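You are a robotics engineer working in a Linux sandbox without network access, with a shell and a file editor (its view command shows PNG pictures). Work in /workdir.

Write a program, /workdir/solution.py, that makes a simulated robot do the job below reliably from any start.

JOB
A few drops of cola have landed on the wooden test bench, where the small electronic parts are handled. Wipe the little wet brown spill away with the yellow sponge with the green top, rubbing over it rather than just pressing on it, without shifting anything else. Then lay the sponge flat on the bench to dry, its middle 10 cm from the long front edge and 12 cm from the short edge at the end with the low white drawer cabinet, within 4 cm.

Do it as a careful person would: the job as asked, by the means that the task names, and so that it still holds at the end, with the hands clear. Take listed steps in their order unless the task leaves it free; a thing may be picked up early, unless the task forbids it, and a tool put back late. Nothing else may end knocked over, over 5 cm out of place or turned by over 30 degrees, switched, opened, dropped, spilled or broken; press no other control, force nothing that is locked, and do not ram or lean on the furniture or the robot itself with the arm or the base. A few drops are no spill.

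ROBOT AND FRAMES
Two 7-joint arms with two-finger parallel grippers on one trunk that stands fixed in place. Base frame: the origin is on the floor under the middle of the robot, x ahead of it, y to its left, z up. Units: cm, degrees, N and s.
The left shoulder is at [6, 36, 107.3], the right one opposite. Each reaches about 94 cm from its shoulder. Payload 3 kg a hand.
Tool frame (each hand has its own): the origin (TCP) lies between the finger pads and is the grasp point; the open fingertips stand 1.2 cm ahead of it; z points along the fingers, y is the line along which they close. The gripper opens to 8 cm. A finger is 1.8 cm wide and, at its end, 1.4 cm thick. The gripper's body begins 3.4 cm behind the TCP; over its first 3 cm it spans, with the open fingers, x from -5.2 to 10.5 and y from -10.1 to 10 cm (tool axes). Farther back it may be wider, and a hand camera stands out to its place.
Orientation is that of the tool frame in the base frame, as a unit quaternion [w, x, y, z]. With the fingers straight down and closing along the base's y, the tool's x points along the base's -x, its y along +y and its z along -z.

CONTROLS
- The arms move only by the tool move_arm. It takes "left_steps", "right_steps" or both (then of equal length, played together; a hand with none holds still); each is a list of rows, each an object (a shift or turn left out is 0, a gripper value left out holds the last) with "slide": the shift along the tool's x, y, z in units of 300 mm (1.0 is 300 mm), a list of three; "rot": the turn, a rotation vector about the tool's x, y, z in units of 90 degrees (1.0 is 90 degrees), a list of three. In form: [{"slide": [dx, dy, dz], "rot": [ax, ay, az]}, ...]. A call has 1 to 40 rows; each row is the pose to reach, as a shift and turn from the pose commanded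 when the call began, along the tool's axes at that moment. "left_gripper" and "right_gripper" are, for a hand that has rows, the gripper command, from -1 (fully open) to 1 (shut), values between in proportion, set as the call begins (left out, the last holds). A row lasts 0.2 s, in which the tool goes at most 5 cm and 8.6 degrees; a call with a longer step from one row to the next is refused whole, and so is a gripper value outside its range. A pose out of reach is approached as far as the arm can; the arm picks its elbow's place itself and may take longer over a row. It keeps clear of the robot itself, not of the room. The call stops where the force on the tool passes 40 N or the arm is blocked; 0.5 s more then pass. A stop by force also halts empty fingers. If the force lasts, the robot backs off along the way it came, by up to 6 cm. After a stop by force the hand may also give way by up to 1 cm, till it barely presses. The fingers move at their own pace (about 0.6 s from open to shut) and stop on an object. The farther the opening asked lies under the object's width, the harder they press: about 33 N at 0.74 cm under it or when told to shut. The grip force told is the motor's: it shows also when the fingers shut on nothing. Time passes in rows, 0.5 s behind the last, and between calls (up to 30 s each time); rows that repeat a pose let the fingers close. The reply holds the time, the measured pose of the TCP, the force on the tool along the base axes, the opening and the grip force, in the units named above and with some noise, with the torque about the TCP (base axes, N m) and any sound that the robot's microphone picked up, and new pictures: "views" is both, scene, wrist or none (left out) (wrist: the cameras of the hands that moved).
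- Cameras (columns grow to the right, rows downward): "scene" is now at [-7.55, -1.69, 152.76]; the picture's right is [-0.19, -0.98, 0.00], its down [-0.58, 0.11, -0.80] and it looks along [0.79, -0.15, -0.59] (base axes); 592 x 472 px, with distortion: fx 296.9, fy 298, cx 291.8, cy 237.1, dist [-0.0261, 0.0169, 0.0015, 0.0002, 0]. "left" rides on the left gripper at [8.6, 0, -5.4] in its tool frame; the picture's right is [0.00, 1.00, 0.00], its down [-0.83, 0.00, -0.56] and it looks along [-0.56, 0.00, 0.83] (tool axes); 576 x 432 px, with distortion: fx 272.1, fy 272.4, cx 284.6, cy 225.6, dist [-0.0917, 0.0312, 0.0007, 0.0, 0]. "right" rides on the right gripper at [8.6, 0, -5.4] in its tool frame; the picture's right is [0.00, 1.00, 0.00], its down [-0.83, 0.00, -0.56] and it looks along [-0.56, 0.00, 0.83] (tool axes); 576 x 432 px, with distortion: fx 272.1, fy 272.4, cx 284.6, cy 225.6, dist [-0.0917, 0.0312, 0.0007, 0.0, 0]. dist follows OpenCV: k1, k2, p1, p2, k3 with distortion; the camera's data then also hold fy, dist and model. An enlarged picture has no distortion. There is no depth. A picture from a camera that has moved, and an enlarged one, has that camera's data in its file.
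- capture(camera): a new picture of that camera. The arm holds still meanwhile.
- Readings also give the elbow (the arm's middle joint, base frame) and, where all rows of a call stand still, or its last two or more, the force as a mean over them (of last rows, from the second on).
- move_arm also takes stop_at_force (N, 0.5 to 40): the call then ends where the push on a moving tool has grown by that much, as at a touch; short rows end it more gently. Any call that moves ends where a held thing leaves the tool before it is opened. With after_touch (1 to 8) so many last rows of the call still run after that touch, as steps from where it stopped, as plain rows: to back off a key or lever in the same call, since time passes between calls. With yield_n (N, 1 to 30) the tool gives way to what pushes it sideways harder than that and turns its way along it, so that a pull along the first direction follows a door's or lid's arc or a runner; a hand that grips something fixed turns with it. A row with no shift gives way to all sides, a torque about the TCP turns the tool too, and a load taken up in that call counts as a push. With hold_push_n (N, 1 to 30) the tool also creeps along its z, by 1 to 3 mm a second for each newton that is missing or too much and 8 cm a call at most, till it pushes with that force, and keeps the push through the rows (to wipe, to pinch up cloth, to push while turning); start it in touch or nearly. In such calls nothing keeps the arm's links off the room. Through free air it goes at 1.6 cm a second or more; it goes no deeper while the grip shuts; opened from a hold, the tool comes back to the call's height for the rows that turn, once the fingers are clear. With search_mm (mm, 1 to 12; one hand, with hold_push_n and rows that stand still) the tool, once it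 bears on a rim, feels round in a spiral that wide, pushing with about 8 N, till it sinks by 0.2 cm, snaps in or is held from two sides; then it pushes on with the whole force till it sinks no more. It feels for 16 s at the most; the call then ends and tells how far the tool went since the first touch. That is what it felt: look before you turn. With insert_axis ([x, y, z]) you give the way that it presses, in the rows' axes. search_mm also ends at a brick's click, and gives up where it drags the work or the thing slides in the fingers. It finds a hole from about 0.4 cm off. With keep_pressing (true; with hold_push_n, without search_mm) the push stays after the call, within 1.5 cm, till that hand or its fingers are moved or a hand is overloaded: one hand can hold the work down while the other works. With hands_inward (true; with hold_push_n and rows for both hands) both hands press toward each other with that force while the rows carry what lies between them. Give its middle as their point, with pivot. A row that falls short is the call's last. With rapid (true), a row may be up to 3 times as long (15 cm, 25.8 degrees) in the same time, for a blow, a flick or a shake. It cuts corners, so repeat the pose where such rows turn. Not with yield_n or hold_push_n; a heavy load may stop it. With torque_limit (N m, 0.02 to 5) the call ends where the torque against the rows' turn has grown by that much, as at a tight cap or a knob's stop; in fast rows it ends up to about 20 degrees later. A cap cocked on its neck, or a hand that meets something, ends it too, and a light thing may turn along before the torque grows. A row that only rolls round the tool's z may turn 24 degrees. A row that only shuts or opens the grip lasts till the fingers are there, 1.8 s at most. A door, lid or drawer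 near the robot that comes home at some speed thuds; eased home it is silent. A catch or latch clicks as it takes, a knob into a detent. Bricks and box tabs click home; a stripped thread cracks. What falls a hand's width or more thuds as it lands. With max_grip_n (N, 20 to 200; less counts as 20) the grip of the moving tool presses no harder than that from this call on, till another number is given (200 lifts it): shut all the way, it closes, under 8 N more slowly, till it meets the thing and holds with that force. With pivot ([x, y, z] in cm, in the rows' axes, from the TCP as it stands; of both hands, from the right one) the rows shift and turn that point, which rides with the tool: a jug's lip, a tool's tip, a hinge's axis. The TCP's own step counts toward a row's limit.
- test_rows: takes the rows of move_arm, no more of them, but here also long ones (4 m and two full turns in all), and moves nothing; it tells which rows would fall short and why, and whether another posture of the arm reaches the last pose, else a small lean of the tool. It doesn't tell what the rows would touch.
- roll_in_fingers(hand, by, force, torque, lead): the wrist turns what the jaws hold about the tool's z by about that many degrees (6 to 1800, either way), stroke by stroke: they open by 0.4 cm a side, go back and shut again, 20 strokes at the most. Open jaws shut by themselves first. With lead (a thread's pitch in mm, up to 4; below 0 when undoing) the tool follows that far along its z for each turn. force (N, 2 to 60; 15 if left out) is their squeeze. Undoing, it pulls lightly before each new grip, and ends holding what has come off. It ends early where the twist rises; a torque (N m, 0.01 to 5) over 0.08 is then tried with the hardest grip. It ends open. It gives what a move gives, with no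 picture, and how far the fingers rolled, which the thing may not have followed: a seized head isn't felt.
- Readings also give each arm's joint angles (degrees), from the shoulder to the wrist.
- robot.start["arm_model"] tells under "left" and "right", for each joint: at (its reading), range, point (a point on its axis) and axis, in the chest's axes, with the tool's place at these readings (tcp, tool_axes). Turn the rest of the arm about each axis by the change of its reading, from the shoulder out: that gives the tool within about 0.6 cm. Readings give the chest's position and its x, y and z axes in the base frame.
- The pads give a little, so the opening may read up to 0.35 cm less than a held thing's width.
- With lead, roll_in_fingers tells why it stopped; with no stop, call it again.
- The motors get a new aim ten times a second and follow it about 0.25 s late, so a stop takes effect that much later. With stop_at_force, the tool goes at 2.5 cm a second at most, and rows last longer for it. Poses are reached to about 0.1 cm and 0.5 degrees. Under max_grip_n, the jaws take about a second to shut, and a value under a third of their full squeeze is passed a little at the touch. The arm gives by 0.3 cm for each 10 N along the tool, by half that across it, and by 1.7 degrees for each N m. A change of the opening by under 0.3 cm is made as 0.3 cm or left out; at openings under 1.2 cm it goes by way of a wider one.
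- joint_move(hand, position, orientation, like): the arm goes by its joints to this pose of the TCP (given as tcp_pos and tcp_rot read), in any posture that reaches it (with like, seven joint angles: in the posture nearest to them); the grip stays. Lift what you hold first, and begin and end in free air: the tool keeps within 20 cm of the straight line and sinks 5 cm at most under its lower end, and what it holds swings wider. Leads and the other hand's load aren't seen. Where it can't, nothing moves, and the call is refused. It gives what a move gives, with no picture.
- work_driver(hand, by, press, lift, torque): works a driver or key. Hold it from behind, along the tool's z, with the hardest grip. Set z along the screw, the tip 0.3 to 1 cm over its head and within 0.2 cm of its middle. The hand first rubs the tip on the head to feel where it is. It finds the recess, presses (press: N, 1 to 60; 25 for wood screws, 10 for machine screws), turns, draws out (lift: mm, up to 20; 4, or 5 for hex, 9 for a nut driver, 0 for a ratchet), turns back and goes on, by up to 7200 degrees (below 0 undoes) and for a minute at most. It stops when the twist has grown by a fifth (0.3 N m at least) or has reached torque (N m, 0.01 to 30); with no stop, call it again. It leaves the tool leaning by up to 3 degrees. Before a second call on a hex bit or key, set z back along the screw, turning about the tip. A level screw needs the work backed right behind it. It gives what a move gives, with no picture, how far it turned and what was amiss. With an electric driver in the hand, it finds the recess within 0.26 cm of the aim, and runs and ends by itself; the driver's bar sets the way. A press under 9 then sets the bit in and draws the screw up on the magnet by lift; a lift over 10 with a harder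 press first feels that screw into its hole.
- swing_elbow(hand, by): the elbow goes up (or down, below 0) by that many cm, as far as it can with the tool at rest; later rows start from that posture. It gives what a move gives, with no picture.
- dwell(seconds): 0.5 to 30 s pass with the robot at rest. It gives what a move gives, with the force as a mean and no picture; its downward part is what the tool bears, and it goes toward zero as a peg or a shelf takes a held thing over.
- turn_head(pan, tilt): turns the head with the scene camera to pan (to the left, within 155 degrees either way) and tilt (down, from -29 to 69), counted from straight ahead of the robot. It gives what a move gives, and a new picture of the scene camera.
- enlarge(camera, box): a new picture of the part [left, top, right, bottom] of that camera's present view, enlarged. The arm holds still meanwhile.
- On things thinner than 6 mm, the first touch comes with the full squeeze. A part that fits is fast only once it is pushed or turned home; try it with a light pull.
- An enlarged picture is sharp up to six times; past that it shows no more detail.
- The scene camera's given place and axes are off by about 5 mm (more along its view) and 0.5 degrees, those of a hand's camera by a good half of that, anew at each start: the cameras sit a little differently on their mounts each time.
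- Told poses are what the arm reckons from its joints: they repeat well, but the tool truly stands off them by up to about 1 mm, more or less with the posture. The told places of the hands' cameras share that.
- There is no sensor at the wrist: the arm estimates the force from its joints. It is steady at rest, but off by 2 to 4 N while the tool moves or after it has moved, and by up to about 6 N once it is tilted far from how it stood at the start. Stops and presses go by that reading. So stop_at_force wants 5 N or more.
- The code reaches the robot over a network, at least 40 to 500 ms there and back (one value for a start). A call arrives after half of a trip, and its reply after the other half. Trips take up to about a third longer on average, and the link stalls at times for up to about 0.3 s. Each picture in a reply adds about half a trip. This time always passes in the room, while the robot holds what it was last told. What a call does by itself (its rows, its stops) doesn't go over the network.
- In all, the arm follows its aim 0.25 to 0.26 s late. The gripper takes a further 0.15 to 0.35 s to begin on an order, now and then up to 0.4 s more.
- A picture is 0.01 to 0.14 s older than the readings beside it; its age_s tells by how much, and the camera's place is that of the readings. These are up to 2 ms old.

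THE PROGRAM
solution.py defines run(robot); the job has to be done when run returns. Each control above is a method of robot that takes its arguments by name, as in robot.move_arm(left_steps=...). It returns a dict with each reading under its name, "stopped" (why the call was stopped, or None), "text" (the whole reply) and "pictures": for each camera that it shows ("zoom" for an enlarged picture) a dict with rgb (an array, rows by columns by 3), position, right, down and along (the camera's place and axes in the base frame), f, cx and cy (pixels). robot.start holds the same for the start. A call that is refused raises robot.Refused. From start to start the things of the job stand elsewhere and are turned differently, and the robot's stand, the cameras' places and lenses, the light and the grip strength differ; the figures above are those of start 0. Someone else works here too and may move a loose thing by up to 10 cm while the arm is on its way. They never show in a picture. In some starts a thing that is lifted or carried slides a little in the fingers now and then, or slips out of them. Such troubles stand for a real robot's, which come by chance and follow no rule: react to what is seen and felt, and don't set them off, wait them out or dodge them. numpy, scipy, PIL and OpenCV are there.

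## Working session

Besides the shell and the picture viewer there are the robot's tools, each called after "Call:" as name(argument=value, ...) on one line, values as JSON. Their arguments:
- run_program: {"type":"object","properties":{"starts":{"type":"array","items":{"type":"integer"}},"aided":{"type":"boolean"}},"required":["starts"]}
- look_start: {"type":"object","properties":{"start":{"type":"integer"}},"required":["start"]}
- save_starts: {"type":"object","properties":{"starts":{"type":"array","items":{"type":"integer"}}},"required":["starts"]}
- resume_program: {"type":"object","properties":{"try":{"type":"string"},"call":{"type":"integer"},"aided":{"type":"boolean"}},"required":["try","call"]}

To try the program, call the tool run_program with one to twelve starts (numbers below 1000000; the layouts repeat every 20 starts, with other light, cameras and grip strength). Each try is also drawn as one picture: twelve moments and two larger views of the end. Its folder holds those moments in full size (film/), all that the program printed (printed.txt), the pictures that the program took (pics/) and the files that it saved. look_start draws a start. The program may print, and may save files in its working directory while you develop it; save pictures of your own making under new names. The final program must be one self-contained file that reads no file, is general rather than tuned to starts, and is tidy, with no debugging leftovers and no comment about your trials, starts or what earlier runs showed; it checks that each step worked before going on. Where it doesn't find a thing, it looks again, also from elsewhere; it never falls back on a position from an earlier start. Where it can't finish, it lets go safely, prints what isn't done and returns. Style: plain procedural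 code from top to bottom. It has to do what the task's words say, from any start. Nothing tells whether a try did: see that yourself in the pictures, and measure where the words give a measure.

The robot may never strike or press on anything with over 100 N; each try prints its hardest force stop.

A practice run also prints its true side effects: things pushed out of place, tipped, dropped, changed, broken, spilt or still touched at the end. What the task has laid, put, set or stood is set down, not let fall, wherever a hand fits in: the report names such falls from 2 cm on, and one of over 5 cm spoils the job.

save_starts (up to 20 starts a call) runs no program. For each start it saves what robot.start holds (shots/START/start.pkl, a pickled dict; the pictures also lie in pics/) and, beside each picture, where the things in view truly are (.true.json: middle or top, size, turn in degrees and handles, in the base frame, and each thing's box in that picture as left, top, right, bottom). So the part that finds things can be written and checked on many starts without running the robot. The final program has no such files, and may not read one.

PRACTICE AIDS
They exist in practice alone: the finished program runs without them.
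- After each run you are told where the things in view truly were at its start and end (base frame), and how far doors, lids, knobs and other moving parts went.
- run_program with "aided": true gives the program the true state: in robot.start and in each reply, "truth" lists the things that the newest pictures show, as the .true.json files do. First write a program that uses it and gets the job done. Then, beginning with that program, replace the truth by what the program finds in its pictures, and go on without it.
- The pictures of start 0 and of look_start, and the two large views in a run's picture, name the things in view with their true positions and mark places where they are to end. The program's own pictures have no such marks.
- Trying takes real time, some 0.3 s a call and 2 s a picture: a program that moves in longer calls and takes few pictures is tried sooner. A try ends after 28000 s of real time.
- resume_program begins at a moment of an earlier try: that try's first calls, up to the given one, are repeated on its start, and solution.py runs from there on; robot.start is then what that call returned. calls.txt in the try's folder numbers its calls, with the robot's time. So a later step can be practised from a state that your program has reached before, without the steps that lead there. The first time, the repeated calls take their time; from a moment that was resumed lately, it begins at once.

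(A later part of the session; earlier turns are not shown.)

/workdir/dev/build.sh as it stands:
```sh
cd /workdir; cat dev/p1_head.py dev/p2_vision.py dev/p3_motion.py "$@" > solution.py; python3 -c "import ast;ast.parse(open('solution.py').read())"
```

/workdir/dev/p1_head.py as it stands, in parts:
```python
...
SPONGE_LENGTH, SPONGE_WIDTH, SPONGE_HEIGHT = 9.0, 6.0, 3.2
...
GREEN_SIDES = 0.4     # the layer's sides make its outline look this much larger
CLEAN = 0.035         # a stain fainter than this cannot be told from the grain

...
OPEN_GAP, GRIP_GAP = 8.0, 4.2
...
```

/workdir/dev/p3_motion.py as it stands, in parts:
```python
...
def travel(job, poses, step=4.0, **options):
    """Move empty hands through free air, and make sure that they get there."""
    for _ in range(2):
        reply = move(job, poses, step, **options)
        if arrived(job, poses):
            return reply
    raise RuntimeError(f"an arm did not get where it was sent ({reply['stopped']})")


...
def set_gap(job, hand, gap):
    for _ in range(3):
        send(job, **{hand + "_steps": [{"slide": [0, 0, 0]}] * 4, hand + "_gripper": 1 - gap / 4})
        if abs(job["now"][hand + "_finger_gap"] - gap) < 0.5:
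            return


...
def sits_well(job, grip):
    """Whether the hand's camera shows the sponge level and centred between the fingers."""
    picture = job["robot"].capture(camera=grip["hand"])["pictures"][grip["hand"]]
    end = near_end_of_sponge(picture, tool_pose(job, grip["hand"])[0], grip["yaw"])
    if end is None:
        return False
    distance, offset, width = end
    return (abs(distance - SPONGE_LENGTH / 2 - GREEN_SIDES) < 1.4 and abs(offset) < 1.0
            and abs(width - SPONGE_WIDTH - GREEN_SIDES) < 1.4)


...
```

Call:
run_program(starts=[0,10], aided=true)

```text
start 0: the program ran to its end; ended at 94 s after 40 calls; force stops 0; side effects: none; picture: runs/005_start0/film.png
truly, at the start (base frame, cm): sponge middle [67.6, -4.9, 77.6]; copy button middle [77.4, 37.9, 79.9], slid to -0.0 (shut 0.0, open 0.2); cell tester cradle spring contact middle [80.7, 27.0, 79.0], slid to -0.0 (shut 0.0, open 0.5); cell test button middle [82.0, 23.6, 78.5], slid to -0.0 (shut 0.0, open 0.2); card backup drive middle [79.5, 37.5, 77.8], turned -101.0 degrees; backup drive power switch middle [79.6, 40.8, 80.0], turned to -12.0 degrees (shut -12.0, open 12.0); red memory card middle [81.3, 37.1, 79.5], turned -101.0 degrees; green AA cell middle [79.0, 16.5, 76.7], turned -76.0 degrees; cell tester middle [83.5, 25.5, 77.6], turned -80.0 degrees; blue AA cell middle [78.0, 9.2, 76.7], turned -55.0 degrees; erase button middle [79.4, 47.7, 80.5], slid to -0.0 (shut 0.0, open 0.2); stop button middle [79.0, 50.3, 80.5], slid to -0.0 (shut 0.0, open 0.2); white AA cell middle [83.5, 12.5, 76.7], turned -112.0 degrees; record button middle [78.7, 52.9, 80.5], slid to -0.0 (shut 0.0, open 0.2); recorder power switch middle [78.3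, 55.6, 80.6], turned to -12.0 degrees (shut -12.0, open 12.0); orange AA cell middle [84.5, 6.5, 76.7], turned -95.0 degrees
truly, at the end (base frame, cm): sponge middle [56.4, -12.7, 77.6]; green AA cell middle [79.0, 16.5, 76.7], turned -76.0 degrees; copy button middle [77.4, 37.9, 79.9], slid to -0.0 (shut 0.0, open 0.2); blue AA cell middle [78.0, 9.2, 76.7], turned -55.0 degrees; cell test button middle [82.0, 23.6, 78.5], slid to -0.0 (shut 0.0, open 0.2); card backup drive middle [79.5, 37.5, 77.8], turned -101.0 degrees; red memory card middle [81.3, 37.1, 79.5], turned -101.0 degrees; backup drive power switch middle [79.6, 40.8, 80.0], turned to -12.0 degrees (shut -12.0, open 12.0); cell tester middle [83.5, 25.5, 77.6], turned -80.0 degrees
truly, parts that move: copy button slides from 0 (shut) to 2 (open) mm: -0 at the start, -0 to -0 on the way, -0 at the end; cell tester cradle spring contact slides from 0 (shut) to 5 (open) mm: -0 at the start, -0 to -0 on the way, -0 at the end; cell test button slides from 0 (shut) to 2 (open) mm: -0 at the start, -0 to -0 on the way, -0 at the end; backup drive power switch turns from -12 (shut) to 12 (open) degrees: -12 at the start, -12 to -12 on the way, -12 at the end; erase button slides from 0 (shut) to 2 (open) mm: -0 at the start, -0 to -0 on the way, -0 at the end; stop button slides from 0 (shut) to 2 (open) mm: -0 at the start, -0 to -0 on the way, -0 at the end; record button slides from 0 (shut) to 2 (open) mm: -0 at the start, -0 to -0 on the way, -0 at the end; recorder power switch turns from -12 (shut) to 12 (open) degrees: -12 at the start, -12 to -12 on the way, -12 at the end
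4 -0.217 5.942)
    keeps_hold -> True
40.2 R [57.97, -8.57, 101.1] F[-0.2, -0.4, 0.4] gap 7.99 0.1 q4 114.6 {'views': 'wrist'}  
    find_spill -> map19@[61.5 14.5]
    plan_strokes -> (0.041 ([61.54, 19.6] [61.55, 9.34] [62.34, 19.6] [62.35, 9.34] [61.54, 19.6] [60.75, 9.34] [60.74, 19.6] [61.55, 9.34] [61.54, 19.6]))
43.8 R [42.14, -41.94, 105.99] F[1.1, 0.5, 0.9] gap 7.99 0.0 q4 151.4   
46.1 L [61.56, 19.57, 80.93] F[0.8, 0.4, -0.6] gap 4.37 5.9 q4 120.5   
    near_end_of_sponge -> (5.656 -0.16 5.871)
    keeps_hold -> True
49.7 L [61.62, 19.61, 78.45] F[0.5, -0.2, 3.0] gap 4.39 6.4 q4 119.7 {'stop_at_force': 6} stopped in row 13 (left hand): the force on the tool changed by as much as was asked; the  
53.5 L [62.28, 19.34, 77.97] F[0.1, -4.4, 7.1] gap 4.39 6.6 q4 117.9 {'hold_push_n': 7.0}  
57.4 L [61.62, 19.55, 77.95] F[2.4, -6.0, 7.1] gap 4.39 6.0 q4 119.6 {'hold_push_n': 7.0}  
61.3 L [60.68, 19.68, 77.87] F[1.4, -3.9, 6.5] gap 4.39 6.8 q4 121.6 {'hold_push_n': 7.0}  
65.1 L [61.6, 19.6, 77.82] F[2.2, -5.1, 6.4] gap 4.39 6.2 q4 119.6 {'hold_push_n': 7.0}  
66.6 L [61.51, 19.82, 80.49] F[2.0, -0.5, -0.1] gap 4.39 6.2 q4 120.6   
    near_end_of_sponge -> (5.341 -0.192 6.318)
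    keeps_hold -> True
    rub -> True
69.2 L [62.04, 34.7, 80.84] F[0.5, -1.5, 0.0] gap 4.39 6.2 q4 124.5   
    near_end_of_sponge -> (5.347 -0.214 6.27)
    keeps_hold -> True
72.9 R [57.46, -8.73, 101.05] F[0.7, -0.5, 0.1] gap 7.99 0.0 q4 116.1 {'views': 'wrist'}  
    stain_left -> 0.02
    free_spot -> [56.6, -12.6]
76.4 R [42.05, -41.83, 106.14] F[-0.6, 0.9, -0.3] gap 7.99 0.2 q4 151.4   
81.9 L [56.5, -12.62, 80.88] F[0.9, 2.1, 0.1] gap 4.39 6.2 q4 89.3   
    near_end_of_sponge -> (5.304 -0.186 6.333)
    keeps_hold -> True
85.7 L [56.54, -12.65, 78.26] F[1.0, 0.6, 2.6] gap 4.39 6.4 q4 88.3 {'stop_at_force': 6} stopped in row 14 (left hand): the force on the tool changed by as much as was asked; the  
87.5 L [56.53, -12.63, 78.23] F[1.2, 1.1, 0.5] gap 7.99 0.0 q4 88.4 {'left_gripper': -1.0}  
89.0 L [56.52, -12.58, 82.9] F[2.1, 0.0, -0.9] gap 7.99 0.1 q4 90.0   
90.3 L [56.52, -12.59, 90.92] F[1.1, -0.5, -0.4] gap 7.99 0.1 q4 89.8   
    put_down -> None
93.7 L [50.23, 20.88, 106.11] F[0.8, -0.3, 0.5] gap 7.99 0.0 q4 134.5 R [49.94, -17.06, 106.04] F[-1.2, 2.1, -0.4] gap 7.99 0.1 q4 132.7 {'views': 'wrist'}  
    find_sponge -> {xy=[55.88, -12.57] yaw=0.524 length=9.14 width=6.33 fill=0.967}
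Done: the spill is wiped away and the sponge lies flat at its drying place.

start 10: the program ran to its end; ended at 133 s after 69 calls; force stops 0; side effects: none; picture: runs/005_start10/film.png
truly, at the start (base frame, cm): sponge middle [79.6, -12.7, 77.6]; copy button middle [87.4, 32.9, 79.9], slid to -0.0 (shut 0.0, open 0.2); backup drive power switch middle [89.6, 35.8, 80.0], turned to -12.0 degrees (shut -12.0, open 12.0); card backup drive middle [89.5, 32.5, 77.8], turned -101.0 degrees; red memory card middle [91.3, 32.2, 79.5], turned -101.0 degrees; cell test button middle [92.0, 18.6, 78.5], slid to -0.0 (shut 0.0, open 0.2); green AA cell middle [89.0, 11.5, 76.7], turned -76.0 degrees; cell tester middle [93.5, 20.5, 77.6], turned -80.0 degrees; blue AA cell middle [88.0, 4.2, 76.7], turned -55.0 degrees; recorder power switch middle [88.3, 50.6, 80.6], turned to -12.0 degrees (shut -12.0, open 12.0); white AA cell middle [93.5, 7.5, 76.7], turned -112.0 degrees
truly, at the end (base frame, cm): sponge middle [66.9, -17.4, 77.6]; test bench top [93.5, 45.0, 76.0], turned -90.0 degrees
truly, parts that move: copy button slides from 0 (shut) to 2 (open) mm: -0 at the start, -0 to -0 on the way, -0 at the end; backup drive power switch turns from -12 (shut) to 12 (open) degrees: -12 at the start, -12 to -12 on the way, -12 at the end; cell test button slides from 0 (shut) to 2 (open) mm: -0 at the start, -0 to -0 on the way, -0 at the end; recorder power switch turns from -12 (shut) to 12 (open) degrees: -12 at the start, -12 to -12 on the way, -12 at the end; charger drain button slides from 0 (shut) to 2 (open) mm: -0 at the start, -0 to -0 on the way, -0 at the end; cell tester cradle spring contact slides from 0 (shut) to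 5 (open) mm: -0 at the start, -0 to -0 on the way, -0 at the end; erase button slides from 0 (shut) to 2 (open) mm: -0 at the start, -0 to -0 on the way, -0 at the end; stop button slides from 0 (shut) to 2 (open) mm: -0 at the start, -0 to -0 on the way, -0 at the end
 80.81] F[1.1, 0.0, -2.0] gap 4.25 6.6 q4 72.1   
    near_end_of_sponge -> (5.521 -0.282 6.196)
    keeps_hold -> True
100.6 L [69.79, -3.86, 78.01] F[-0.3, 0.8, 1.1] gap 4.26 7.0 q4 70.3 {'stop_at_force': 6} stopped in row 13 (left hand): the force on the tool changed by as much as was asked; the  
102.4 L [69.7, -3.85, 77.91] F[1.5, 0.8, -1.4] gap 7.96 0.0 q4 70.6 {'left_gripper': -1.0}  
104.0 L [69.64, -3.85, 82.84] F[-0.3, -0.8, -2.9] gap 7.96 0.0 q4 72.8   
105.2 L [69.7, -3.86, 90.96] F[1.0, -0.9, -1.5] gap 7.96 0.0 q4 72.4   
    put_down -> None
    plan_grip -> {hand=right yaw=0.115 lean=(0 0)}
109.4 L [42.16, 41.86, 106.44] F[-0.3, 0.0, -2.8] gap 7.96 0.1 q4 150.6   
112.6 R [69.74, -3.91, 91.05] F[1.1, -1.1, -1.5] gap 8.0 0.1 q4 84.8 {'views': 'wrist'}  
    find_sponge -> {xy=[70.22, -3.7] yaw=0.539 length=9.364 width=6.408 fill=0.971}
113.8 R [70.27, -3.64, 82.8] F[0.6, -0.1, -0.3] gap 8.0 0.0 q4 83.1 {'views': 'wrist'}  
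    find_sponge -> {xy=[70.21, -3.68] yaw=0.574 length=9.602 width=6.468 fill=0.967}
114.7 R [70.15, -3.69, 81.88] F[2.1, -0.4, 0.3] gap 8.0 0.1 q4 83.5   
117.1 R [70.13, -3.71, 78.46] F[1.0, 0.1, 0.0] gap 8.0 0.1 q4 82.2 {'stop_at_force': 6}  
    near_end_of_sponge -> (5.199 0.017 6.089)
118.5 R [70.15, -3.69, 78.54] F[0.4, 1.1, 0.3] gap 4.18 6.9 q4 82.3 {'right_gripper': -0.050000000000000044} stopped in row 2 (right hand): the held thing left the tool; the commanded pose is now the 
119.7 R [70.16, -3.71, 80.82] F[1.1, 0.5, 0.1] gap 4.16 6.0 q4 83.2   
    near_end_of_sponge -> (5.49 0.152 5.708)
    keeps_hold -> True
122.1 R [66.98, -17.32, 80.89] F[-1.0, -1.3, -2.0] gap 4.16 6.4 q4 106.4   
    near_end_of_sponge -> (5.544 0.086 5.619)
    keeps_hold -> True
125.4 R [67.03, -17.34, 78.54] F[-1.2, -0.5, 0.4] gap 4.18 6.6 q4 105.4 {'stop_at_force': 6} stopped in row 13 (right hand): the force on the tool changed by as much as was asked; the 
127.2 R [67.0, -17.39, 78.5] F[0.3, -0.2, -0.8] gap 7.97 0.1 q4 105.5 {'right_gripper': -1.0}  
128.6 R [67.01, -17.45, 82.79] F[0.9, 1.3, 0.6] gap 7.97 0.2 q4 106.8   
129.8 R [67.03, -17.44, 91.14] F[0.7, -0.2, -1.1] gap 7.97 0.0 q4 107.0   
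    put_down -> None
132.4 L [49.88, 21.15, 106.02] F[-0.4, -1.4, -1.3] gap 7.96 0.0 q4 135.5 R [50.07, -16.93, 106.0] F[-1.6, 0.0, -0.9] gap 7.97 0.1 q4 132.2 {'views': 'wrist'}  
    find_sponge -> {xy=[66.94, -17.38] yaw=0.219 length=9.199 width=6.321 fill=0.961}
Done: the spill is wiped away and the sponge lies flat at its drying place.
```

```bash
cd /workdir; cut -c1-190 runs/005_start0/printed.txt | head -42; echo; grep -E "BENCH|stain|near_end|plan_grip|triang|find_corner|find_spill" runs/005_start10/printed.txt | cut -c1-120
```

```text
1.4 L [49.99, 21.0, 105.93] F[0.8, 0.4, -0.1] gap 7.99 0.0 q4 135.4 R [49.97, -17.0, 105.95] F[0.6, -2.6, -0.1] gap 7.99 0.0 q4 132.8 {'views': 'wrist'}  
    triangulate_bench_height -> 76.172
    find_sponge -> {xy=[67.43, -5.03] yaw=-50.853 length=9.687 width=6.278 fill=0.95}
    find_corner -> {xy=[46.97, -24.34] yaw=-0.332 support=31.4}
    find_corner -> {xy=[46.62, -24.68] yaw=0.041 support=43.}
    find_spill -> map19@[62.  14.5]
    find_spill -> map19@[61.3 14.3]
    free_spot -> [56.6, -12.6]
    free_spot -> [59.2, 1.0]
    free_spot -> [56.6, -12.6]
3.7 L [41.94, 41.96, 106.09] F[1.7, -1.7, -0.2] gap 7.99 0.1 q4 151.6   
6.3 R [56.57, -12.57, 83.99] F[0.1, -0.5, -1.2] gap 7.99 0.2 q4 125.6   
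9.3 R [56.59, -12.59, 78.59] F[0.1, 0.1, 0.7] gap 7.99 0.0 q4 124.2 {'stop_at_force': 6}  
13.1 R [56.6, -12.59, 77.22] F[1.0, -1.0, 2.1] gap 7.99 0.1 q4 123.6 {'stop_at_force': 6} stopped in row 15 (right hand): the force on the tool changed by as much as was asked; the 
15.5 R [56.59, -12.54, 82.76] F[-1.6, -1.2, -2.1] gap 7.99 0.2 q4 125.3   
16.8 R [56.57, -12.57, 90.99] F[0.1, 0.7, -0.1] gap 7.99 0.1 q4 125.4   
    BENCH 76.17 76.02 GOAL [ 56.62 -12.68]
    free_spot -> [62.0, 34.6]
    plan_grip -> {hand=left yaw=-50.853 lean=(0 0)}
19.5 R [42.04, -41.94, 106.07] F[-0.9, 0.0, 0.3] gap 7.99 0.1 q4 151.6   
22.9 L [67.36, -5.02, 90.98] F[1.0, 1.0, 0.5] gap 7.99 0.0 q4 76.6 {'views': 'wrist'}  
    find_sponge -> {xy=[67.57, -5.26] yaw=-50.87 length=9.58 width=6.541 fill=0.973}
24.4 L [67.62, -5.3, 82.86] F[2.6, -0.3, 0.2] gap 7.99 0.2 q4 76.2 {'views': 'wrist'}  
    find_sponge -> {xy=[67.55, -5.26] yaw=-50.918 length=9.783 width=6.599 fill=0.971}
25.4 L [67.57, -5.26, 81.9] F[0.8, -0.6, 1.2] gap 7.99 0.1 q4 75.2   
27.9 L [67.61, -5.24, 78.45] F[0.8, 0.7, 1.1] gap 7.99 0.1 q4 73.9 {'stop_at_force': 6}  
    near_end_of_sponge -> (5.222 -0.065 6.368)
30.0 L [67.61, -5.24, 78.5] F[1.0, 0.5, 2.0] gap 4.39 6.3 q4 73.9 {'left_gripper': -0.050000000000000044}  
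31.3 L [67.55, -5.22, 80.79] F[0.2, -0.4, -0.2] gap 4.37 5.1 q4 75.2   
    near_end_of_sponge -> (5.545 -0.247 6.005)
    keeps_hold -> True
36.5 L [62.17, 34.61, 80.77] F[1.7, -0.5, 0.1] gap 4.37 5.7 q4 124.3   
    near_end_of_sponge -> (5.604 -0.217 5.942)
    keeps_hold -> True
40.2 R [57.97, -8.57, 101.1] F[-0.2, -0.4, 0.4] gap 7.99 0.1 q4 114.6 {'views': 'wrist'}  
    find_spill -> map19@[61.5 14.5]
    plan_strokes -> (0.041 ([61.54, 19.6] [61.55, 9.34] [62.34, 19.6] [62.35, 9.34] [61.54, 19.6] [60.75, 9.34] [60.74, 19.6] [61.55, 9.34] [61.54, 19.6]))
43.8 R [42.14, -41.94, 105.99] F[1.1, 0.5, 0.9] gap 7.99 0.0 q4 151.4   
46.1 L [61.56, 19.57, 80.93] F[0.8, 0.4, -0.6] gap 4.37 5.9 q4 120.5   
    near_end_of_sponge -> (5.656 -0.16 5.871)
    keeps_hold -> True
49.7 L [61.62, 19.61, 78.45] F[0.5, -0.2, 3.0] gap 4.39 6.4 q4 119.7 {'stop_at_force': 6} stopped in row 13 (left hand): the force on the tool changed by as much as was asked; the  

    triangulate_bench_height -> 76.297
    find_corner -> {xy=[56.35, -29.7] yaw=0.138 support=28.6}
    find_corner -> {xy=[57.08, -29.37] yaw=0.031 support=47.6}
    find_spill -> map19@[71.   9.6]
    find_spill -> map20@[71.8  9.5]
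    BENCH 76.3 76.04 GOAL [ 67.08 -17.36]
    plan_grip -> {hand=right yaw=89.697 lean=(0 0)}
    near_end_of_sponge -> (5.32 -0.054 5.956)
    near_end_of_sponge -> (5.555 0.211 5.601)
    near_end_of_sponge -> (5.525 0.208 5.585)
    plan_grip -> {hand=left yaw=-91.215 lean=(0 0)}
    near_end_of_sponge -> (5.148 0.059 6.409)
    near_end_of_sponge -> (5.489 -0.125 5.884)
    near_end_of_sponge -> (5.608 -0.09 5.813)
    find_spill -> map20@[72.1  9.8]
    near_end_of_sponge -> (5.607 -0.18 5.831)
    near_end_of_sponge -> (5.488 -0.224 6.248)
    near_end_of_sponge -> (5.481 -0.156 6.187)
    stain_left -> 0.02
    near_end_of_sponge -> (5.521 -0.282 6.196)
    plan_grip -> {hand=right yaw=0.115 lean=(0 0)}
    near_end_of_sponge -> (5.199 0.017 6.089)
    near_end_of_sponge -> (5.49 0.152 5.708)
    near_end_of_sponge -> (5.544 0.086 5.619)
```

View /workdir/runs/005_start10/film.png

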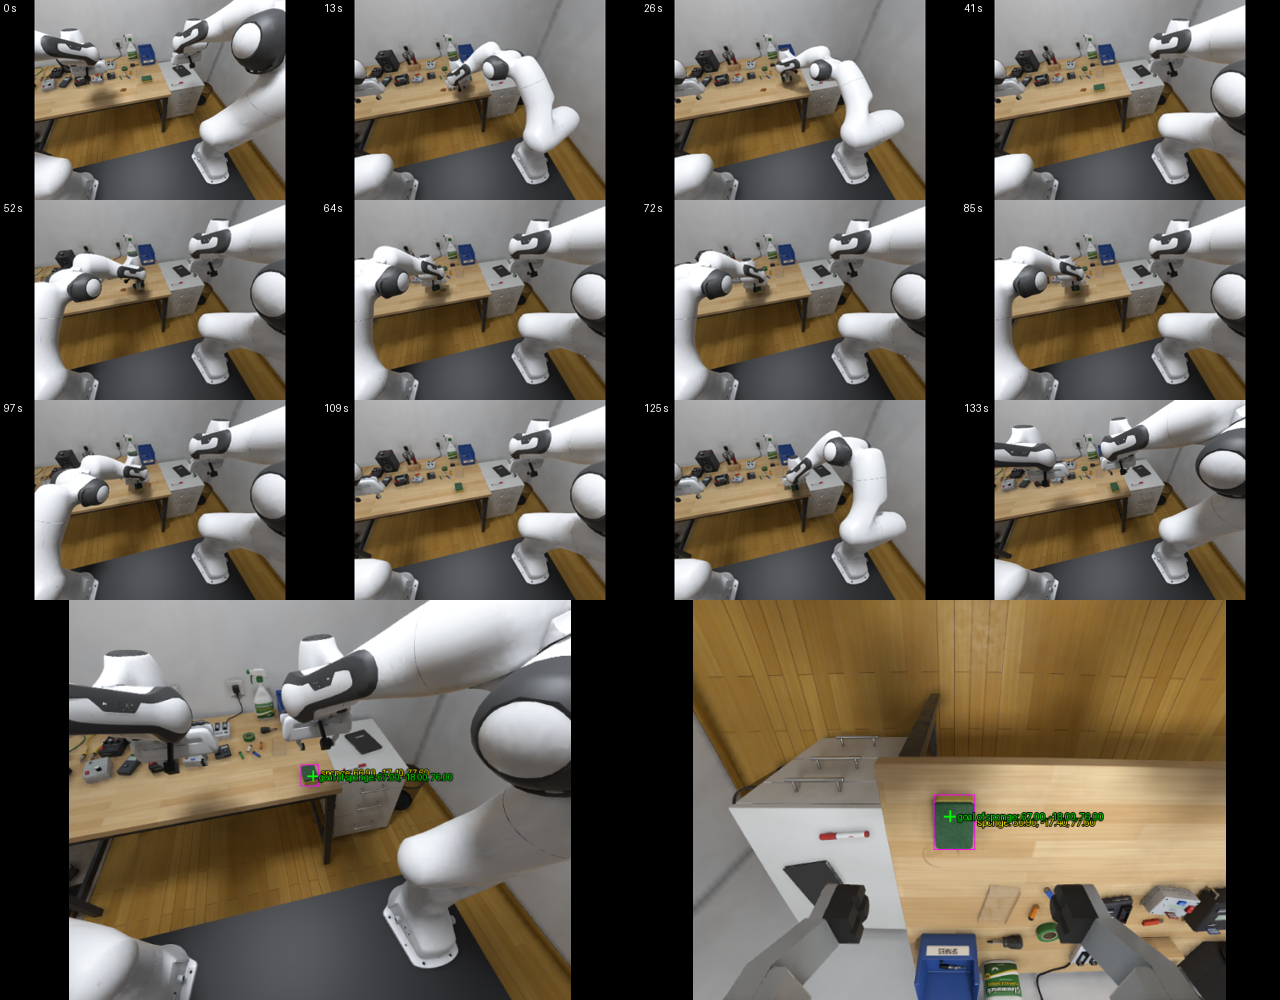

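```bash
cd /workdir; python3 - <<'E'
s=open('dev/p3_motion.py').read()
s=s.replace('''    return (abs(distance - SPONGE_LENGTH / 2 - GREEN_SIDES) < 1.4 and abs(offset) < 1.0
            and abs(width - SPONGE_WIDTH - GREEN_SIDES) < 1.4)''','''    return abs(distance - SEATED_END) < 1.3 and abs(offset) < 1.0 and abs(width - SPONGE_WIDTH) < 1.3''')
s=s.replace('''hand + "_gripper": 1 - gap / 4}''','''hand + "_gripper": 1 - 2 * gap / OPEN_GAP}''')
open('dev/p3_motion.py','w').write(s)
s=open('dev/p1_head.py').read()
s=s.replace("CLEAN = 0.035 ","SEATED_END = 5.3      # how far from the TCP the hand's camera sees the end of a centred sponge\nCLEAN = 0.035 ")
open('dev/p1_head.py','w').write(s)
s=open('dev/trace.py').read()
s=s.replace("print(","_log(")
s='''

def _log(*a):
    with open('trace.txt', 'a') as f: print(*a, file=f)
'''+s
s=s.replace("    return r\n_feel","""    for t in r.get('truth') or []:
        if t['name'] == 'sponge' and k.get('views'): _log('    TRUE', t['centre'])
    return r
_feel""")
open('dev/trace.py','w').write(s)
E
cat > dev/summ.py <<'E'
import sys,re,glob,os
for d in sys.argv[1:]:
    f=[p for p in glob.glob(d+'/**/trace.txt',recursive=True)]
    t=open(f[0]).read() if f else ''
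    g=lambda p: re.findall(p,t)
    ne=[tuple(map(float,x.split())) for x in g(r'near_end_of_sponge -> \((.*)\)')]
    print(os.path.basename(d),'B',g(r'BENCH (.*)'),'grips',[a[0]+b for a,b in g(r'hand=(\w+) yaw=\S+ lean=(\(.*\))')],'lost',len(g('keeps_hold -> False')),'miss',len(g('find_sponge -> None')),'rub',g(r'rub -> (\w)'),'stain',g(r'stain_left -> (\S+)'),'end',ne and (min(n[0] for n in ne),max(n[0] for n in ne)),'w',ne and (min(n[2] for n in ne),max(n[2] for n in ne)),'q4',min(map(float,g(r'q4 (\S+)')),default=0),open(d+'/printed.txt').read()[:60].strip()[:5])
E
sh dev/build.sh dev/trace.py
```

```text
(no output)
```

Call:
run_program(starts=[1,3,4,5,8,13,14,16], aided=true)

```text
start 1: the program ran to its end; ended at 129 s after 64 calls; force stops 0; side effects: none; picture: runs/006_start1/film.png
truly, at the start (base frame, cm): sponge middle [72.1, -12.2, 77.6]; green AA cell middle [84.0, 11.5, 76.7], turned -76.0 degrees; cell tester cradle spring contact middle [85.7, 22.0, 79.0], slid to -0.0 (shut 0.0, open 0.5); blue AA cell middle [83.0, 4.2, 76.7], turned -55.0 degrees; copy button middle [82.4, 32.9, 79.9], slid to -0.0 (shut 0.0, open 0.2); cell test button middle [87.0, 18.6, 78.5], slid to -0.0 (shut 0.0, open 0.2); cell tester middle [88.5, 20.5, 77.6], turned -80.0 degrees; card backup drive middle [84.5, 32.5, 77.8], turned -101.0 degrees; red memory card middle [86.3, 32.1, 79.5], turned -101.0 degrees; backup drive power switch middle [84.6, 35.8, 80.0], turned to -12.0 degrees (shut -12.0, open 12.0); white AA cell middle [88.5, 7.5, 76.7], turned -112.0 degrees; orange AA cell middle [89.5, 1.5, 76.7], turned -95.0 degrees
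truly, at the end (base frame, cm): sponge middle [61.3, -17.4, 77.6]; test bench top [88.5, 45.0, 76.0], turned -90.0 degrees; copy button middle [82.4, 32.9, 79.9], slid to -0.0 (shut 0.0, open 0.2)
truly, parts that move: cell tester cradle spring contact slides from 0 (shut) to 5 (open) mm: -0 at the start, -0 to -0 on the way, -0 at the end; copy button slides from 0 (shut) to 2 (open) mm: -0 at the start, -0 to -0 on the way, -0 at the end; cell test button slides from 0 (shut) to 2 (open) mm: -0 at the start, -0 to -0 on the way, -0 at the end; backup drive power switch turns from -12 (shut) to 12 (open) degrees: -12 at the start, -12 to -12 on the way, -12 at the end; charger drain button slides from 0 (shut) to 2 (open) mm: -0 at the start, -0 to -0 on the way, -0 at the end; erase button slides from 0 (shut) to 2 (open) mm: -0 at the start, -0 to -0 on the way, -0 at the end; stop button slides from 0 (shut) to 2 (open) mm: -0 at the start, -0 to -0 on the way, -0 at the end; record button slides from 0 (shut) to 2 (open) mm: -0 at the start, -0 to -0 on the way, -0 at the end
Done: the spill is wiped away and the sponge lies flat at its drying place.

start 3: the program ran to its end; ended at 84 s after 39 calls; force stops 0; side effects: none; picture: runs/006_start3/film.png
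truly, at the start (base frame, cm): sponge middle [64.5, -5.8, 77.6]; green AA cell middle [79.0, 21.5, 76.7], turned -76.0 degrees; blue AA cell middle [78.0, 14.2, 76.7], turned -55.0 degrees; cell test button middle [82.0, 28.6, 78.5], slid to -0.0 (shut 0.0, open 0.2); copy button middle [77.4, 42.9, 79.9], slid to -0.0 (shut 0.0, open 0.2); cell tester middle [83.5, 30.5, 77.6], turned -80.0 degrees; white AA cell middle [83.5, 17.5, 76.7], turned -112.0 degrees; red memory card middle [81.3, 42.1, 79.5], turned -101.0 degrees; card backup drive middle [79.5, 42.5, 77.8], turned -101.0 degrees; backup drive power switch middle [79.6, 45.8, 80.0], turned to -12.0 degrees (shut -12.0, open 12.0); orange AA cell middle [84.5, 11.5, 76.7], turned -95.0 degrees; clear adapter pack middle [81.5, 2.5, 76.8], turned -99.0 degrees; erase button middle [79.4, 52.7, 80.5], slid to -0.0 (shut 0.0, open 0.2); insulating tape middle [93.0, 17.0, 76.9], turned -90.0 degrees
truly, at the end (base frame, cm): sponge middle [56.7, -7.8, 77.6]; blue AA cell middle [78.0, 14.2, 76.7], turned -55.0 degrees; green AA cell middle [79.0, 21.5, 76.7], turned -76.0 degrees; cell tester cradle spring contact middle [80.7, 32.0, 79.0], slid to -0.0 (shut 0.0, open 0.5); cell test button middle [82.0, 28.6, 78.5], slid to -0.0 (shut 0.0, open 0.2); copy button middle [77.4, 42.9, 79.9], slid to -0.0 (shut 0.0, open 0.2); white AA cell middle [83.5, 17.5, 76.7], turned -112.0 degrees
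truly, parts that move: cell test button slides from 0 (shut) to 2 (open) mm: -0 at the start, -0 to -0 on the way, -0 at the end; copy button slides from 0 (shut) to 2 (open) mm: -0 at the start, -0 to -0 on the way, -0 at the end; backup drive power switch turns from -12 (shut) to 12 (open) degrees: -12 at the start, -12 to -12 on the way, -12 at the end; erase button slides from 0 (shut) to 2 (open) mm: -0 at the start, -0 to -0 on the way, -0 at the end; cell tester cradle spring contact slides from 0 (shut) to 5 (open) mm: -0 at the start, -0 to -0 on the way, -0 at the end; charger drain button slides from 0 (shut) to 2 (open) mm: -0 at the start, -0 to -0 on the way, -0 at the end; stop button slides from 0 (shut) to 2 (open) mm: -0 at the start, -0 to -0 on the way, -0 at the end; record button slides from 0 (shut) to 2 (open) mm: -0 at the start, -0 to -0 on the way, -0 at the end
Done: the spill is wiped away and the sponge lies flat at its drying place.

start 4: the program ran to its end; ended at 81 s after 39 calls; force stops 0; side effects: none; picture: runs/006_start4/film.png
truly, at the start (base frame, cm): sponge middle [74.1, -2.4, 77.6]
truly, at the end (base frame, cm): sponge middle [66.7, -7.8, 77.6]
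truly, parts that move: cell test button slides from 0 (shut) to 2 (open) mm: -0 at the start, -0 to -0 on the way, -0 at the end; copy button slides from 0 (shut) to 2 (open) mm: -0 at the start, -0 to -0 on the way, -0 at the end; stop button slides from 0 (shut) to 2 (open) mm: -0 at the start, -0 to -0 on the way, -0 at the end; record button slides from 0 (shut) to 2 (open) mm: -0 at the start, -0 to -0 on the way, -0 at the end; recorder power switch turns from -12 (shut) to 12 (open) degrees: -12 at the start, -12 to -12 on the way, -12 at the end; charger drain button slides from 0 (shut) to 2 (open) mm: -0 at the start, -0 to -0 on the way, -0 at the end; level meter power button slides from 0 (shut) to 2 (open) mm: -0 at the start, -0 to -0 on the way, -0 at the end
Done: the spill is wiped away and the sponge lies flat at its drying place.

start 5: the program ran to its end; ended at 239 s after 103 calls; force stops 0; side effects: none; picture: runs/006_start5/film.png
truly, at the start (base frame, cm): sponge middle [77.5, -12.8, 77.6]
truly, at the end (base frame, cm): sponge middle [67.1, -17.4, 77.6]; test bench top [93.5, 45.0, 76.0], turned -90.0 degrees
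truly, parts that move: cell test button slides from 0 (shut) to 2 (open) mm: -0 at the start, -0 to -0 on the way, -0 at the end; copy button slides from 0 (shut) to 2 (open) mm: -0 at the start, -0 to -0 on the way, -0 at the end; backup drive power switch turns from -12 (shut) to 12 (open) degrees: -12 at the start, -12 to -12 on the way, -12 at the end; erase button slides from 0 (shut) to 2 (open) mm: -0 at the start, -0 to -0 on the way, -0 at the end; charger drain button slides from 0 (shut) to 2 (open) mm: -0 at the start, -0 to -0 on the way, -0 at the end; stop button slides from 0 (shut) to 2 (open) mm: -0 at the start, -0 to -0 on the way, -0 at the end; record button slides from 0 (shut) to 2 (open) mm: -0 at the start, -0 to -0 on the way, -0 at the end; recorder power switch turns from -12 (shut) to 12 (open) degrees: -12 at the start, -12 to -12 on the way, -12 at the end
Done: the spill is wiped away and the sponge lies flat at its drying place.

start 8: the program ran to its end; ended at 100 s after 40 calls; force stops 0; side effects: none; picture: runs/006_start8/film.png
truly, at the start (base frame, cm): sponge middle [75.3, 6.4, 77.6]
truly, at the end (base frame, cm): sponge middle [66.8, -7.9, 77.6]
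truly, parts that move: cell test button slides from 0 (shut) to 2 (open) mm: -0 at the start, -0 to -0 on the way, -0 at the end; copy button slides from 0 (shut) to 2 (open) mm: -0 at the start, -0 to -0 on the way, -0 at the end; backup drive power switch turns from -12 (shut) to 12 (open) degrees: -12 at the start, -12 to -12 on the way, -12 at the end; record button slides from 0 (shut) to 2 (open) mm: -0 at the start, -0 to -0 on the way, -0 at the end; recorder power switch turns from -12 (shut) to 12 (open) degrees: -12 at the start, -12 to -12 on the way, -12 at the end; charger drain button slides from 0 (shut) to 2 (open) mm: -0 at the start, -0 to -0 on the way, -0 at the end; level meter power button slides from 0 (shut) to 2 (open) mm: -0 at the start, -0 to -0 on the way, -0 at the end; stop button slides from 0 (shut) to 2 (open) mm: -0 at the start, -0 to -0 on the way, -0 at the end
Done: the spill is wiped away and the sponge lies flat at its drying place.

start 13: the program ran to its end; ended at 90 s after 39 calls; force stops 0; side effects: none; picture: runs/006_start13/film.png
truly, at the start (base frame, cm): sponge middle [74.4, -3.0, 77.6]; clear adapter pack middle [91.5, -2.5, 76.8], turned -99.0 degrees
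truly, at the end (base frame, cm): sponge middle [67.0, -13.0, 77.6]; test bench top [93.5, 50.0, 76.0], turned -90.0 degrees
truly, parts that move: cell test button slides from 0 (shut) to 2 (open) mm: -0 at the start, -0 to -0 on the way, -0 at the end; copy button slides from 0 (shut) to 2 (open) mm: -0 at the start, -0 to -0 on the way, -0 at the end; backup drive power switch turns from -12 (shut) to 12 (open) degrees: -12 at the start, -12 to -12 on the way, -12 at the end; charger drain button slides from 0 (shut) to 2 (open) mm: -0 at the start, -0 to -0 on the way, -0 at the end; stop button slides from 0 (shut) to 2 (open) mm: -0 at the start, -0 to -0 on the way, -0 at the end; record button slides from 0 (shut) to 2 (open) mm: -0 at the start, -0 to -0 on the way, -0 at the end; recorder power switch turns from -12 (shut) to 12 (open) degrees: -12 at the start, -12 to -12 on the way, -12 at the end; level meter power button slides from 0 (shut) to 2 (open) mm: -0 at the start, -0 to -0 on the way, -0 at the end
Done: the spill is wiped away and the sponge lies flat at its drying place.

start 14: the program ran to its end; ended at 83 s after 39 calls; force stops 0; side effects: none; picture: runs/006_start14/film.png
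truly, at the start (base frame, cm): sponge middle [66.2, -10.0, 77.6]; cell test button middle [82.0, 18.6, 78.5], slid to -0.0 (shut 0.0, open 0.2); green AA cell middle [79.0, 11.5, 76.7], turned -76.0 degrees; copy button middle [77.4, 32.9, 79.9], slid to -0.0 (shut 0.0, open 0.2); blue AA cell middle [78.0, 4.2, 76.7], turned -55.0 degrees; cell tester middle [83.5, 20.5, 77.6], turned -80.0 degrees; red memory card middle [81.3, 32.2, 79.5], turned -101.0 degrees; card backup drive middle [79.5, 32.5, 77.8], turned -101.0 degrees; backup drive power switch middle [79.6, 35.8, 80.0], turned to -12.0 degrees (shut -12.0, open 12.0); white AA cell middle [83.5, 7.5, 76.7], turned -112.0 degrees; orange AA cell middle [84.5, 1.5, 76.7], turned -95.0 degrees; erase button middle [79.4, 42.7, 80.5], slid to -0.0 (shut 0.0, open 0.2); clear adapter pack middle [81.5, -7.5, 76.8], turned -99.0 degrees; stop button middle [79.0, 45.3, 80.5], slid to -0.0 (shut 0.0, open 0.2); insulating tape middle [93.0, 7.0, 76.9], turned -90.0 degrees; record button middle [78.6, 47.9, 80.5], slid to -0.0 (shut 0.0, open 0.2)
truly, at the end (base frame, cm): sponge middle [57.0, -17.9, 77.6]; test bench top [83.5, 45.0, 76.0], turned -90.0 degrees; copy button middle [77.4, 32.9, 79.9], slid to -0.0 (shut 0.0, open 0.2); backup drive power switch middle [79.6, 35.8, 80.0], turned to -12.0 degrees (shut -12.0, open 12.0); cell test button middle [82.0, 18.6, 78.5], slid to -0.0 (shut 0.0, open 0.2); green AA cell middle [79.0, 11.5, 76.7], turned -76.0 degrees; card backup drive middle [79.5, 32.5, 77.8], turned -101.0 degrees; red memory card middle [81.3, 32.2, 79.5], turned -101.0 degrees; blue AA cell middle [78.0, 4.2, 76.7], turned -55.0 degrees; cell tester middle [83.5, 20.5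, 77.6], turned -80.0 degrees; clear adapter pack middle [81.5, -7.5, 76.8], turned -99.0 degrees; erase button middle [79.4, 42.7, 80.5], slid to -0.0 (shut 0.0, open 0.2)
truly, parts that move: cell test button slides from 0 (shut) to 2 (open) mm: -0 at the start, -0 to -0 on the way, -0 at the end; copy button slides from 0 (shut) to 2 (open) mm: -0 at the start, -0 to -0 on the way, -0 at the end; backup drive power switch turns from -12 (shut) to 12 (open) degrees: -12 at the start, -12 to -12 on the way, -12 at the end; erase button slides from 0 (shut) to 2 (open) mm: -0 at the start, -0 to -0 on the way, -0 at the end; stop button slides from 0 (shut) to 2 (open) mm: -0 at the start, -0 to -0 on the way, -0 at the end; record button slides from 0 (shut) to 2 (open) mm: -0 at the start, -0 to -0 on the way, -0 at the end; level meter power button slides from 0 (shut) to 2 (open) mm: -0 at the start, -0 to -0 on the way, -0 at the end; recorder power switch turns from -12 (shut) to 12 (open) degrees: -12 at the start, -12 to -12 on the way, -12 at the end
Done: the spill is wiped away and the sponge lies flat at its drying place.

start 16: the program ran to its end; ended at 113 s after 55 calls; force stops 0; side effects: none; picture: runs/006_start16/film.png
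truly, at the start (base frame, cm): sponge middle [77.3, -8.4, 77.6]; copy button middle [87.4, 37.9, 79.9], slid to -0.0 (shut 0.0, open 0.2); green AA cell middle [89.0, 16.5, 76.7], turned -76.0 degrees; cell test button middle [92.0, 23.6, 78.5], slid to -0.0 (shut 0.0, open 0.2); blue AA cell middle [88.0, 9.2, 76.7], turned -55.0 degrees; card backup drive middle [89.5, 37.5, 77.8], turned -101.0 degrees; red memory card middle [91.3, 37.1, 79.5], turned -101.0 degrees; cell tester middle [93.5, 25.5, 77.6], turned -80.0 degrees; white AA cell middle [93.5, 12.5, 76.7], turned -112.0 degrees; orange AA cell middle [94.5, 6.5, 76.7], turned -95.0 degrees
truly, at the end (base frame, cm): sponge middle [66.7, -12.8, 77.6]; test bench top [93.5, 50.0, 76.0], turned -90.0 degrees
truly, parts that move: copy button slides from 0 (shut) to 2 (open) mm: -0 at the start, -0 to -0 on the way, -0 at the end; cell test button slides from 0 (shut) to 2 (open) mm: -0 at the start, -0 to -0 on the way, -0 at the end; backup drive power switch turns from -12 (shut) to 12 (open) degrees: -12 at the start, -12 to -12 on the way, -12 at the end; record button slides from 0 (shut) to 2 (open) mm: -0 at the start, -0 to -0 on the way, -0 at the end; charger drain button slides from 0 (shut) to 2 (open) mm: -0 at the start, -0 to -0 on the way, -0 at the end; erase button slides from 0 (shut) to 2 (open) mm: -0 at the start, -0 to -0 on the way, -0 at the end; stop button slides from 0 (shut) to 2 (open) mm: -0 at the start, -0 to -0 on the way, -0 at the end; recorder power switch turns from -12 (shut) to 12 (open) degrees: -12 at the start, -12 to -12 on the way, -12 at the end
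Done: the spill is wiped away and the sponge lies flat at its drying place.
```

```bash
cd /workdir; python3 dev/summ.py runs/006_*; grep -E "stain|find_spill|rub|keeps_hold -> F|TRUE" runs/006_start5/trace.txt | cut -c1-60 | uniq | tr -s ' ' | tr '\n' ';'; echo;  grep -E "keeps_hold -> F|TRUE|find_sponge|plan_grip" runs/006_start1/trace.txt | cut -c1-60 | uniq| tr -s ' ' | tr '\n' ';'
```

```text
006_start1 B ['76.7 76.01 GOAL [ 61.83 -17.34]'] grips ['r(0 0)', 'l(0 0)', 'l(0 0)'] lost 0 miss 0 rub ['T'] stain ['0.018'] end (5.337, 5.79) w (6.076, 7.386) q4 59.4 Done:
006_start13 B ['76.07 75.98 GOAL [ 66.83 -12.94]'] grips ['l(0 0)'] lost 0 miss 0 rub ['T'] stain ['0.019'] end (5.191, 5.703) w (5.789, 6.537) q4 52.7 Done:
006_start14 B ['75.97 76.05 GOAL [ 57.28 -17.78]'] grips ['l(0 0)'] lost 0 miss 0 rub ['T'] stain ['0.028'] end (5.327, 5.582) w (6.228, 6.626) q4 66.2 Done:
006_start16 B ['76.2 76.04 GOAL [ 66.98 -12.81]'] grips ['r(0 0)', 'l(0 0)'] lost 0 miss 0 rub ['T'] stain ['0.024'] end (5.266, 5.692) w (5.831, 7.042) q4 55.3 Done:
006_start3 B ['76.12 76.03 GOAL [56.6  -7.78]'] grips ['l(0 0)'] lost 0 miss 0 rub ['T'] stain ['0.021'] end (5.294, 5.612) w (6.204, 6.638) q4 83.1 Done:
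006_start4 B ['76.15 76.0 GOAL [66.66 -7.77]'] grips ['l(0 0)'] lost 0 miss 0 rub ['T'] stain ['0.017'] end (5.05, 5.513) w (5.814, 6.354) q4 55.4 Done:
006_start5 B ['76.34 76.03 GOAL [ 66.96 -17.34]'] grips ['r(0 0)', 'l(0 0)', 'l(0 0)', 'r(0 0)', 'r(0 0)'] lost 1 miss 0 rub ['F', 'T'] stain ['0.007'] end (5.166, 5.56) w (5.446, 6.746) q4 69.7 Done:
006_start8 B ['76.38 76.12 GOAL [67.   -7.73]'] grips ['l(0 0)'] lost 0 miss 0 rub ['T'] stain ['0.013'] end (5.314, 5.758) w (6.461, 7.153) q4 69.0 Done:
 TRUE [77.5, -12.8, 77.6]; find_spill -> map20@[71.9 9.7]; find_spill -> map20@[71.5 9.4]; TRUE [77.5, -12.8, 77.6]; TRUE [69.1, -4.0, 77.6]; TRUE [71.1, 29.4, 79.8]; find_spill -> map20@[71.9 9.6]; rub -> False; TRUE [71.7, 15.1, 77.6]; TRUE [71.2, 29.3, 79.7]; find_spill -> None; rub -> True; TRUE [71.2, 29.3, 80.1]; stain_left -> 0.007; TRUE [69.4, -3.9, 77.6]; keeps_hold -> False; TRUE [69.3, -3.9, 77.6]; TRUE [67.1, -17.4, 77.6];
 TRUE [72.1, -12.2, 77.6]; find_sponge -> {xy=[71.57, -12.14] yaw=-79.533 length=9.; plan_grip -> {hand=right yaw=-79.533 lean=(0 0)}; TRUE [72.1, -12.2, 77.6]; find_sponge -> {xy=[72.11, -12.32] yaw=-79.591 length=9.; TRUE [72.1, -12.2, 77.6]; find_sponge -> {xy=[72.13, -12.57] yaw=-79.356 length=10; plan_grip -> {hand=left yaw=-79.288 lean=(0 0)}; TRUE [64.5, -3.2, 77.6]; find_sponge -> {xy=[64.53, -3.49] yaw=-79.352 length=9.8; TRUE [64.5, -3.2, 77.6]; find_sponge -> {xy=[64.51, -3.88] yaw=-79.408 length=10.; TRUE [64.5, -3.2, 77.6]; find_sponge -> {xy=[64.69, -3.77] yaw=-79.91 length=9.72; plan_grip -> {hand=left yaw=-79.91 lean=(0 0)}; TRUE [64.5, -3.2, 77.6]; find_sponge -> {xy=[64.48, -3.5] yaw=-79.996 length=9.84; TRUE [64.5, -3.2, 77.6]; find_sponge -> {xy=[64.56, -3.94] yaw=-79.553 length=10.; TRUE [66.4, 29.8, 79.7]; TRUE [66.4, 29.8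, 79.9]; TRUE [61.3, -17.4, 77.6]; find_sponge -> {xy=[61.36, -17.3] yaw=0.514 length=9.363;
```

```bash
cd /workdir; grep -n -B7 -A3 "rub -> False" runs/006_start5/trace.txt | cut -c1-210; echo ...; grep -n -B9 "keeps_hold -> False" runs/006_start5/trace.txt | cut -c1-210; echo ...; grep -n -A16 "hand=left" runs/006_start1/trace.txt | grep -E "near_end|stop_at" | head -3 | cut -c1-200
```

```text
74-98.6 L [70.99, 15.07, 77.58] F[1.3, -4.3, 6.5] gap 4.5 6.4 q4 93.8 {'hold_push_n': 7.0}  
75-102.8 L [71.87, 14.96, 77.38] F[-0.4, -6.4, 6.8] gap 4.52 7.2 q4 91.2 {'hold_push_n': 7.0}  
76-104.1 L [71.83, 15.19, 77.47] F[-0.9, -4.7, 3.5] gap 4.48 5.6 q4 91.4 {'stop_at_force': 6}  
77-107.5 L [71.85, 15.08, 77.68] F[-1.2, -1.4, -1.2] gap 8.0 0.0 q4 91.3 {'left_gripper': -1.0}  
78-109.4 L [71.75, 15.33, 82.28] F[1.3, -0.6, -1.0] gap 8.0 0.0 q4 93.3   
79-111.0 L [71.75, 15.29, 91.07] F[0.4, -1.4, 0.2] gap 8.0 0.0 q4 93.4   
80-    put_down -> None
81:    rub -> False
82-    plan_grip -> {hand=left yaw=0.344 lean=(0 0)}
83-112.3 L [71.89, 15.07, 90.99] F[0.0, -1.7, 0.6] gap 8.0 0.2 q4 92.8 {'views': 'wrist'}  
84-    TRUE [71.7, 15.1, 77.6]
...
141-198.5 R [69.37, -3.94, 81.82] F[-1.3, -1.2, 1.3] gap 8.0 0.1 q4 86.6   
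142-201.2 R [69.35, -3.92, 78.57] F[-0.5, -1.3, 1.1] gap 8.0 0.2 q4 85.5 {'stop_at_force': 6}  
143-    near_end_of_sponge -> (5.255 0.002 5.755)
144-204.1 R [69.35, -3.93, 78.59] F[-0.1, -1.7, 2.3] gap 4.48 5.9 q4 85.5 {'right_gripper': -0.050000000000000044}  
145-205.6 R [69.32, -3.96, 80.77] F[-0.1, -1.3, 0.8] gap 5.95 1.4 q4 86.5   
146-207.8 R [69.32, -3.95, 80.76] F[0.0, -1.2, 1.0] gap 7.96 0.0 q4 86.5 {'right_gripper': -1.0}  
147-209.1 R [69.37, -3.96, 82.8] F[0.5, -0.2, 0.3] gap 7.96 0.2 q4 86.9   
148-210.6 R [69.32, -3.98, 91.1] F[-1.1, -0.2, -0.4] gap 7.96 0.1 q4 87.0   
149-    put_down -> None
150:    keeps_hold -> False
...
54-52.7 L [64.48, -3.85, 78.43] F[1.4, -0.6, 1.3] gap 7.99 0.1 q4 86.4 {'stop_at_force': 6}  
55-    near_end_of_sponge -> (5.337 0.075 7.386)
70-68.6 L [64.56, -3.86, 78.48] F[0.7, 0.1, -0.6] gap 7.99 0.0 q4 85.8 {'stop_at_force': 6}  
```

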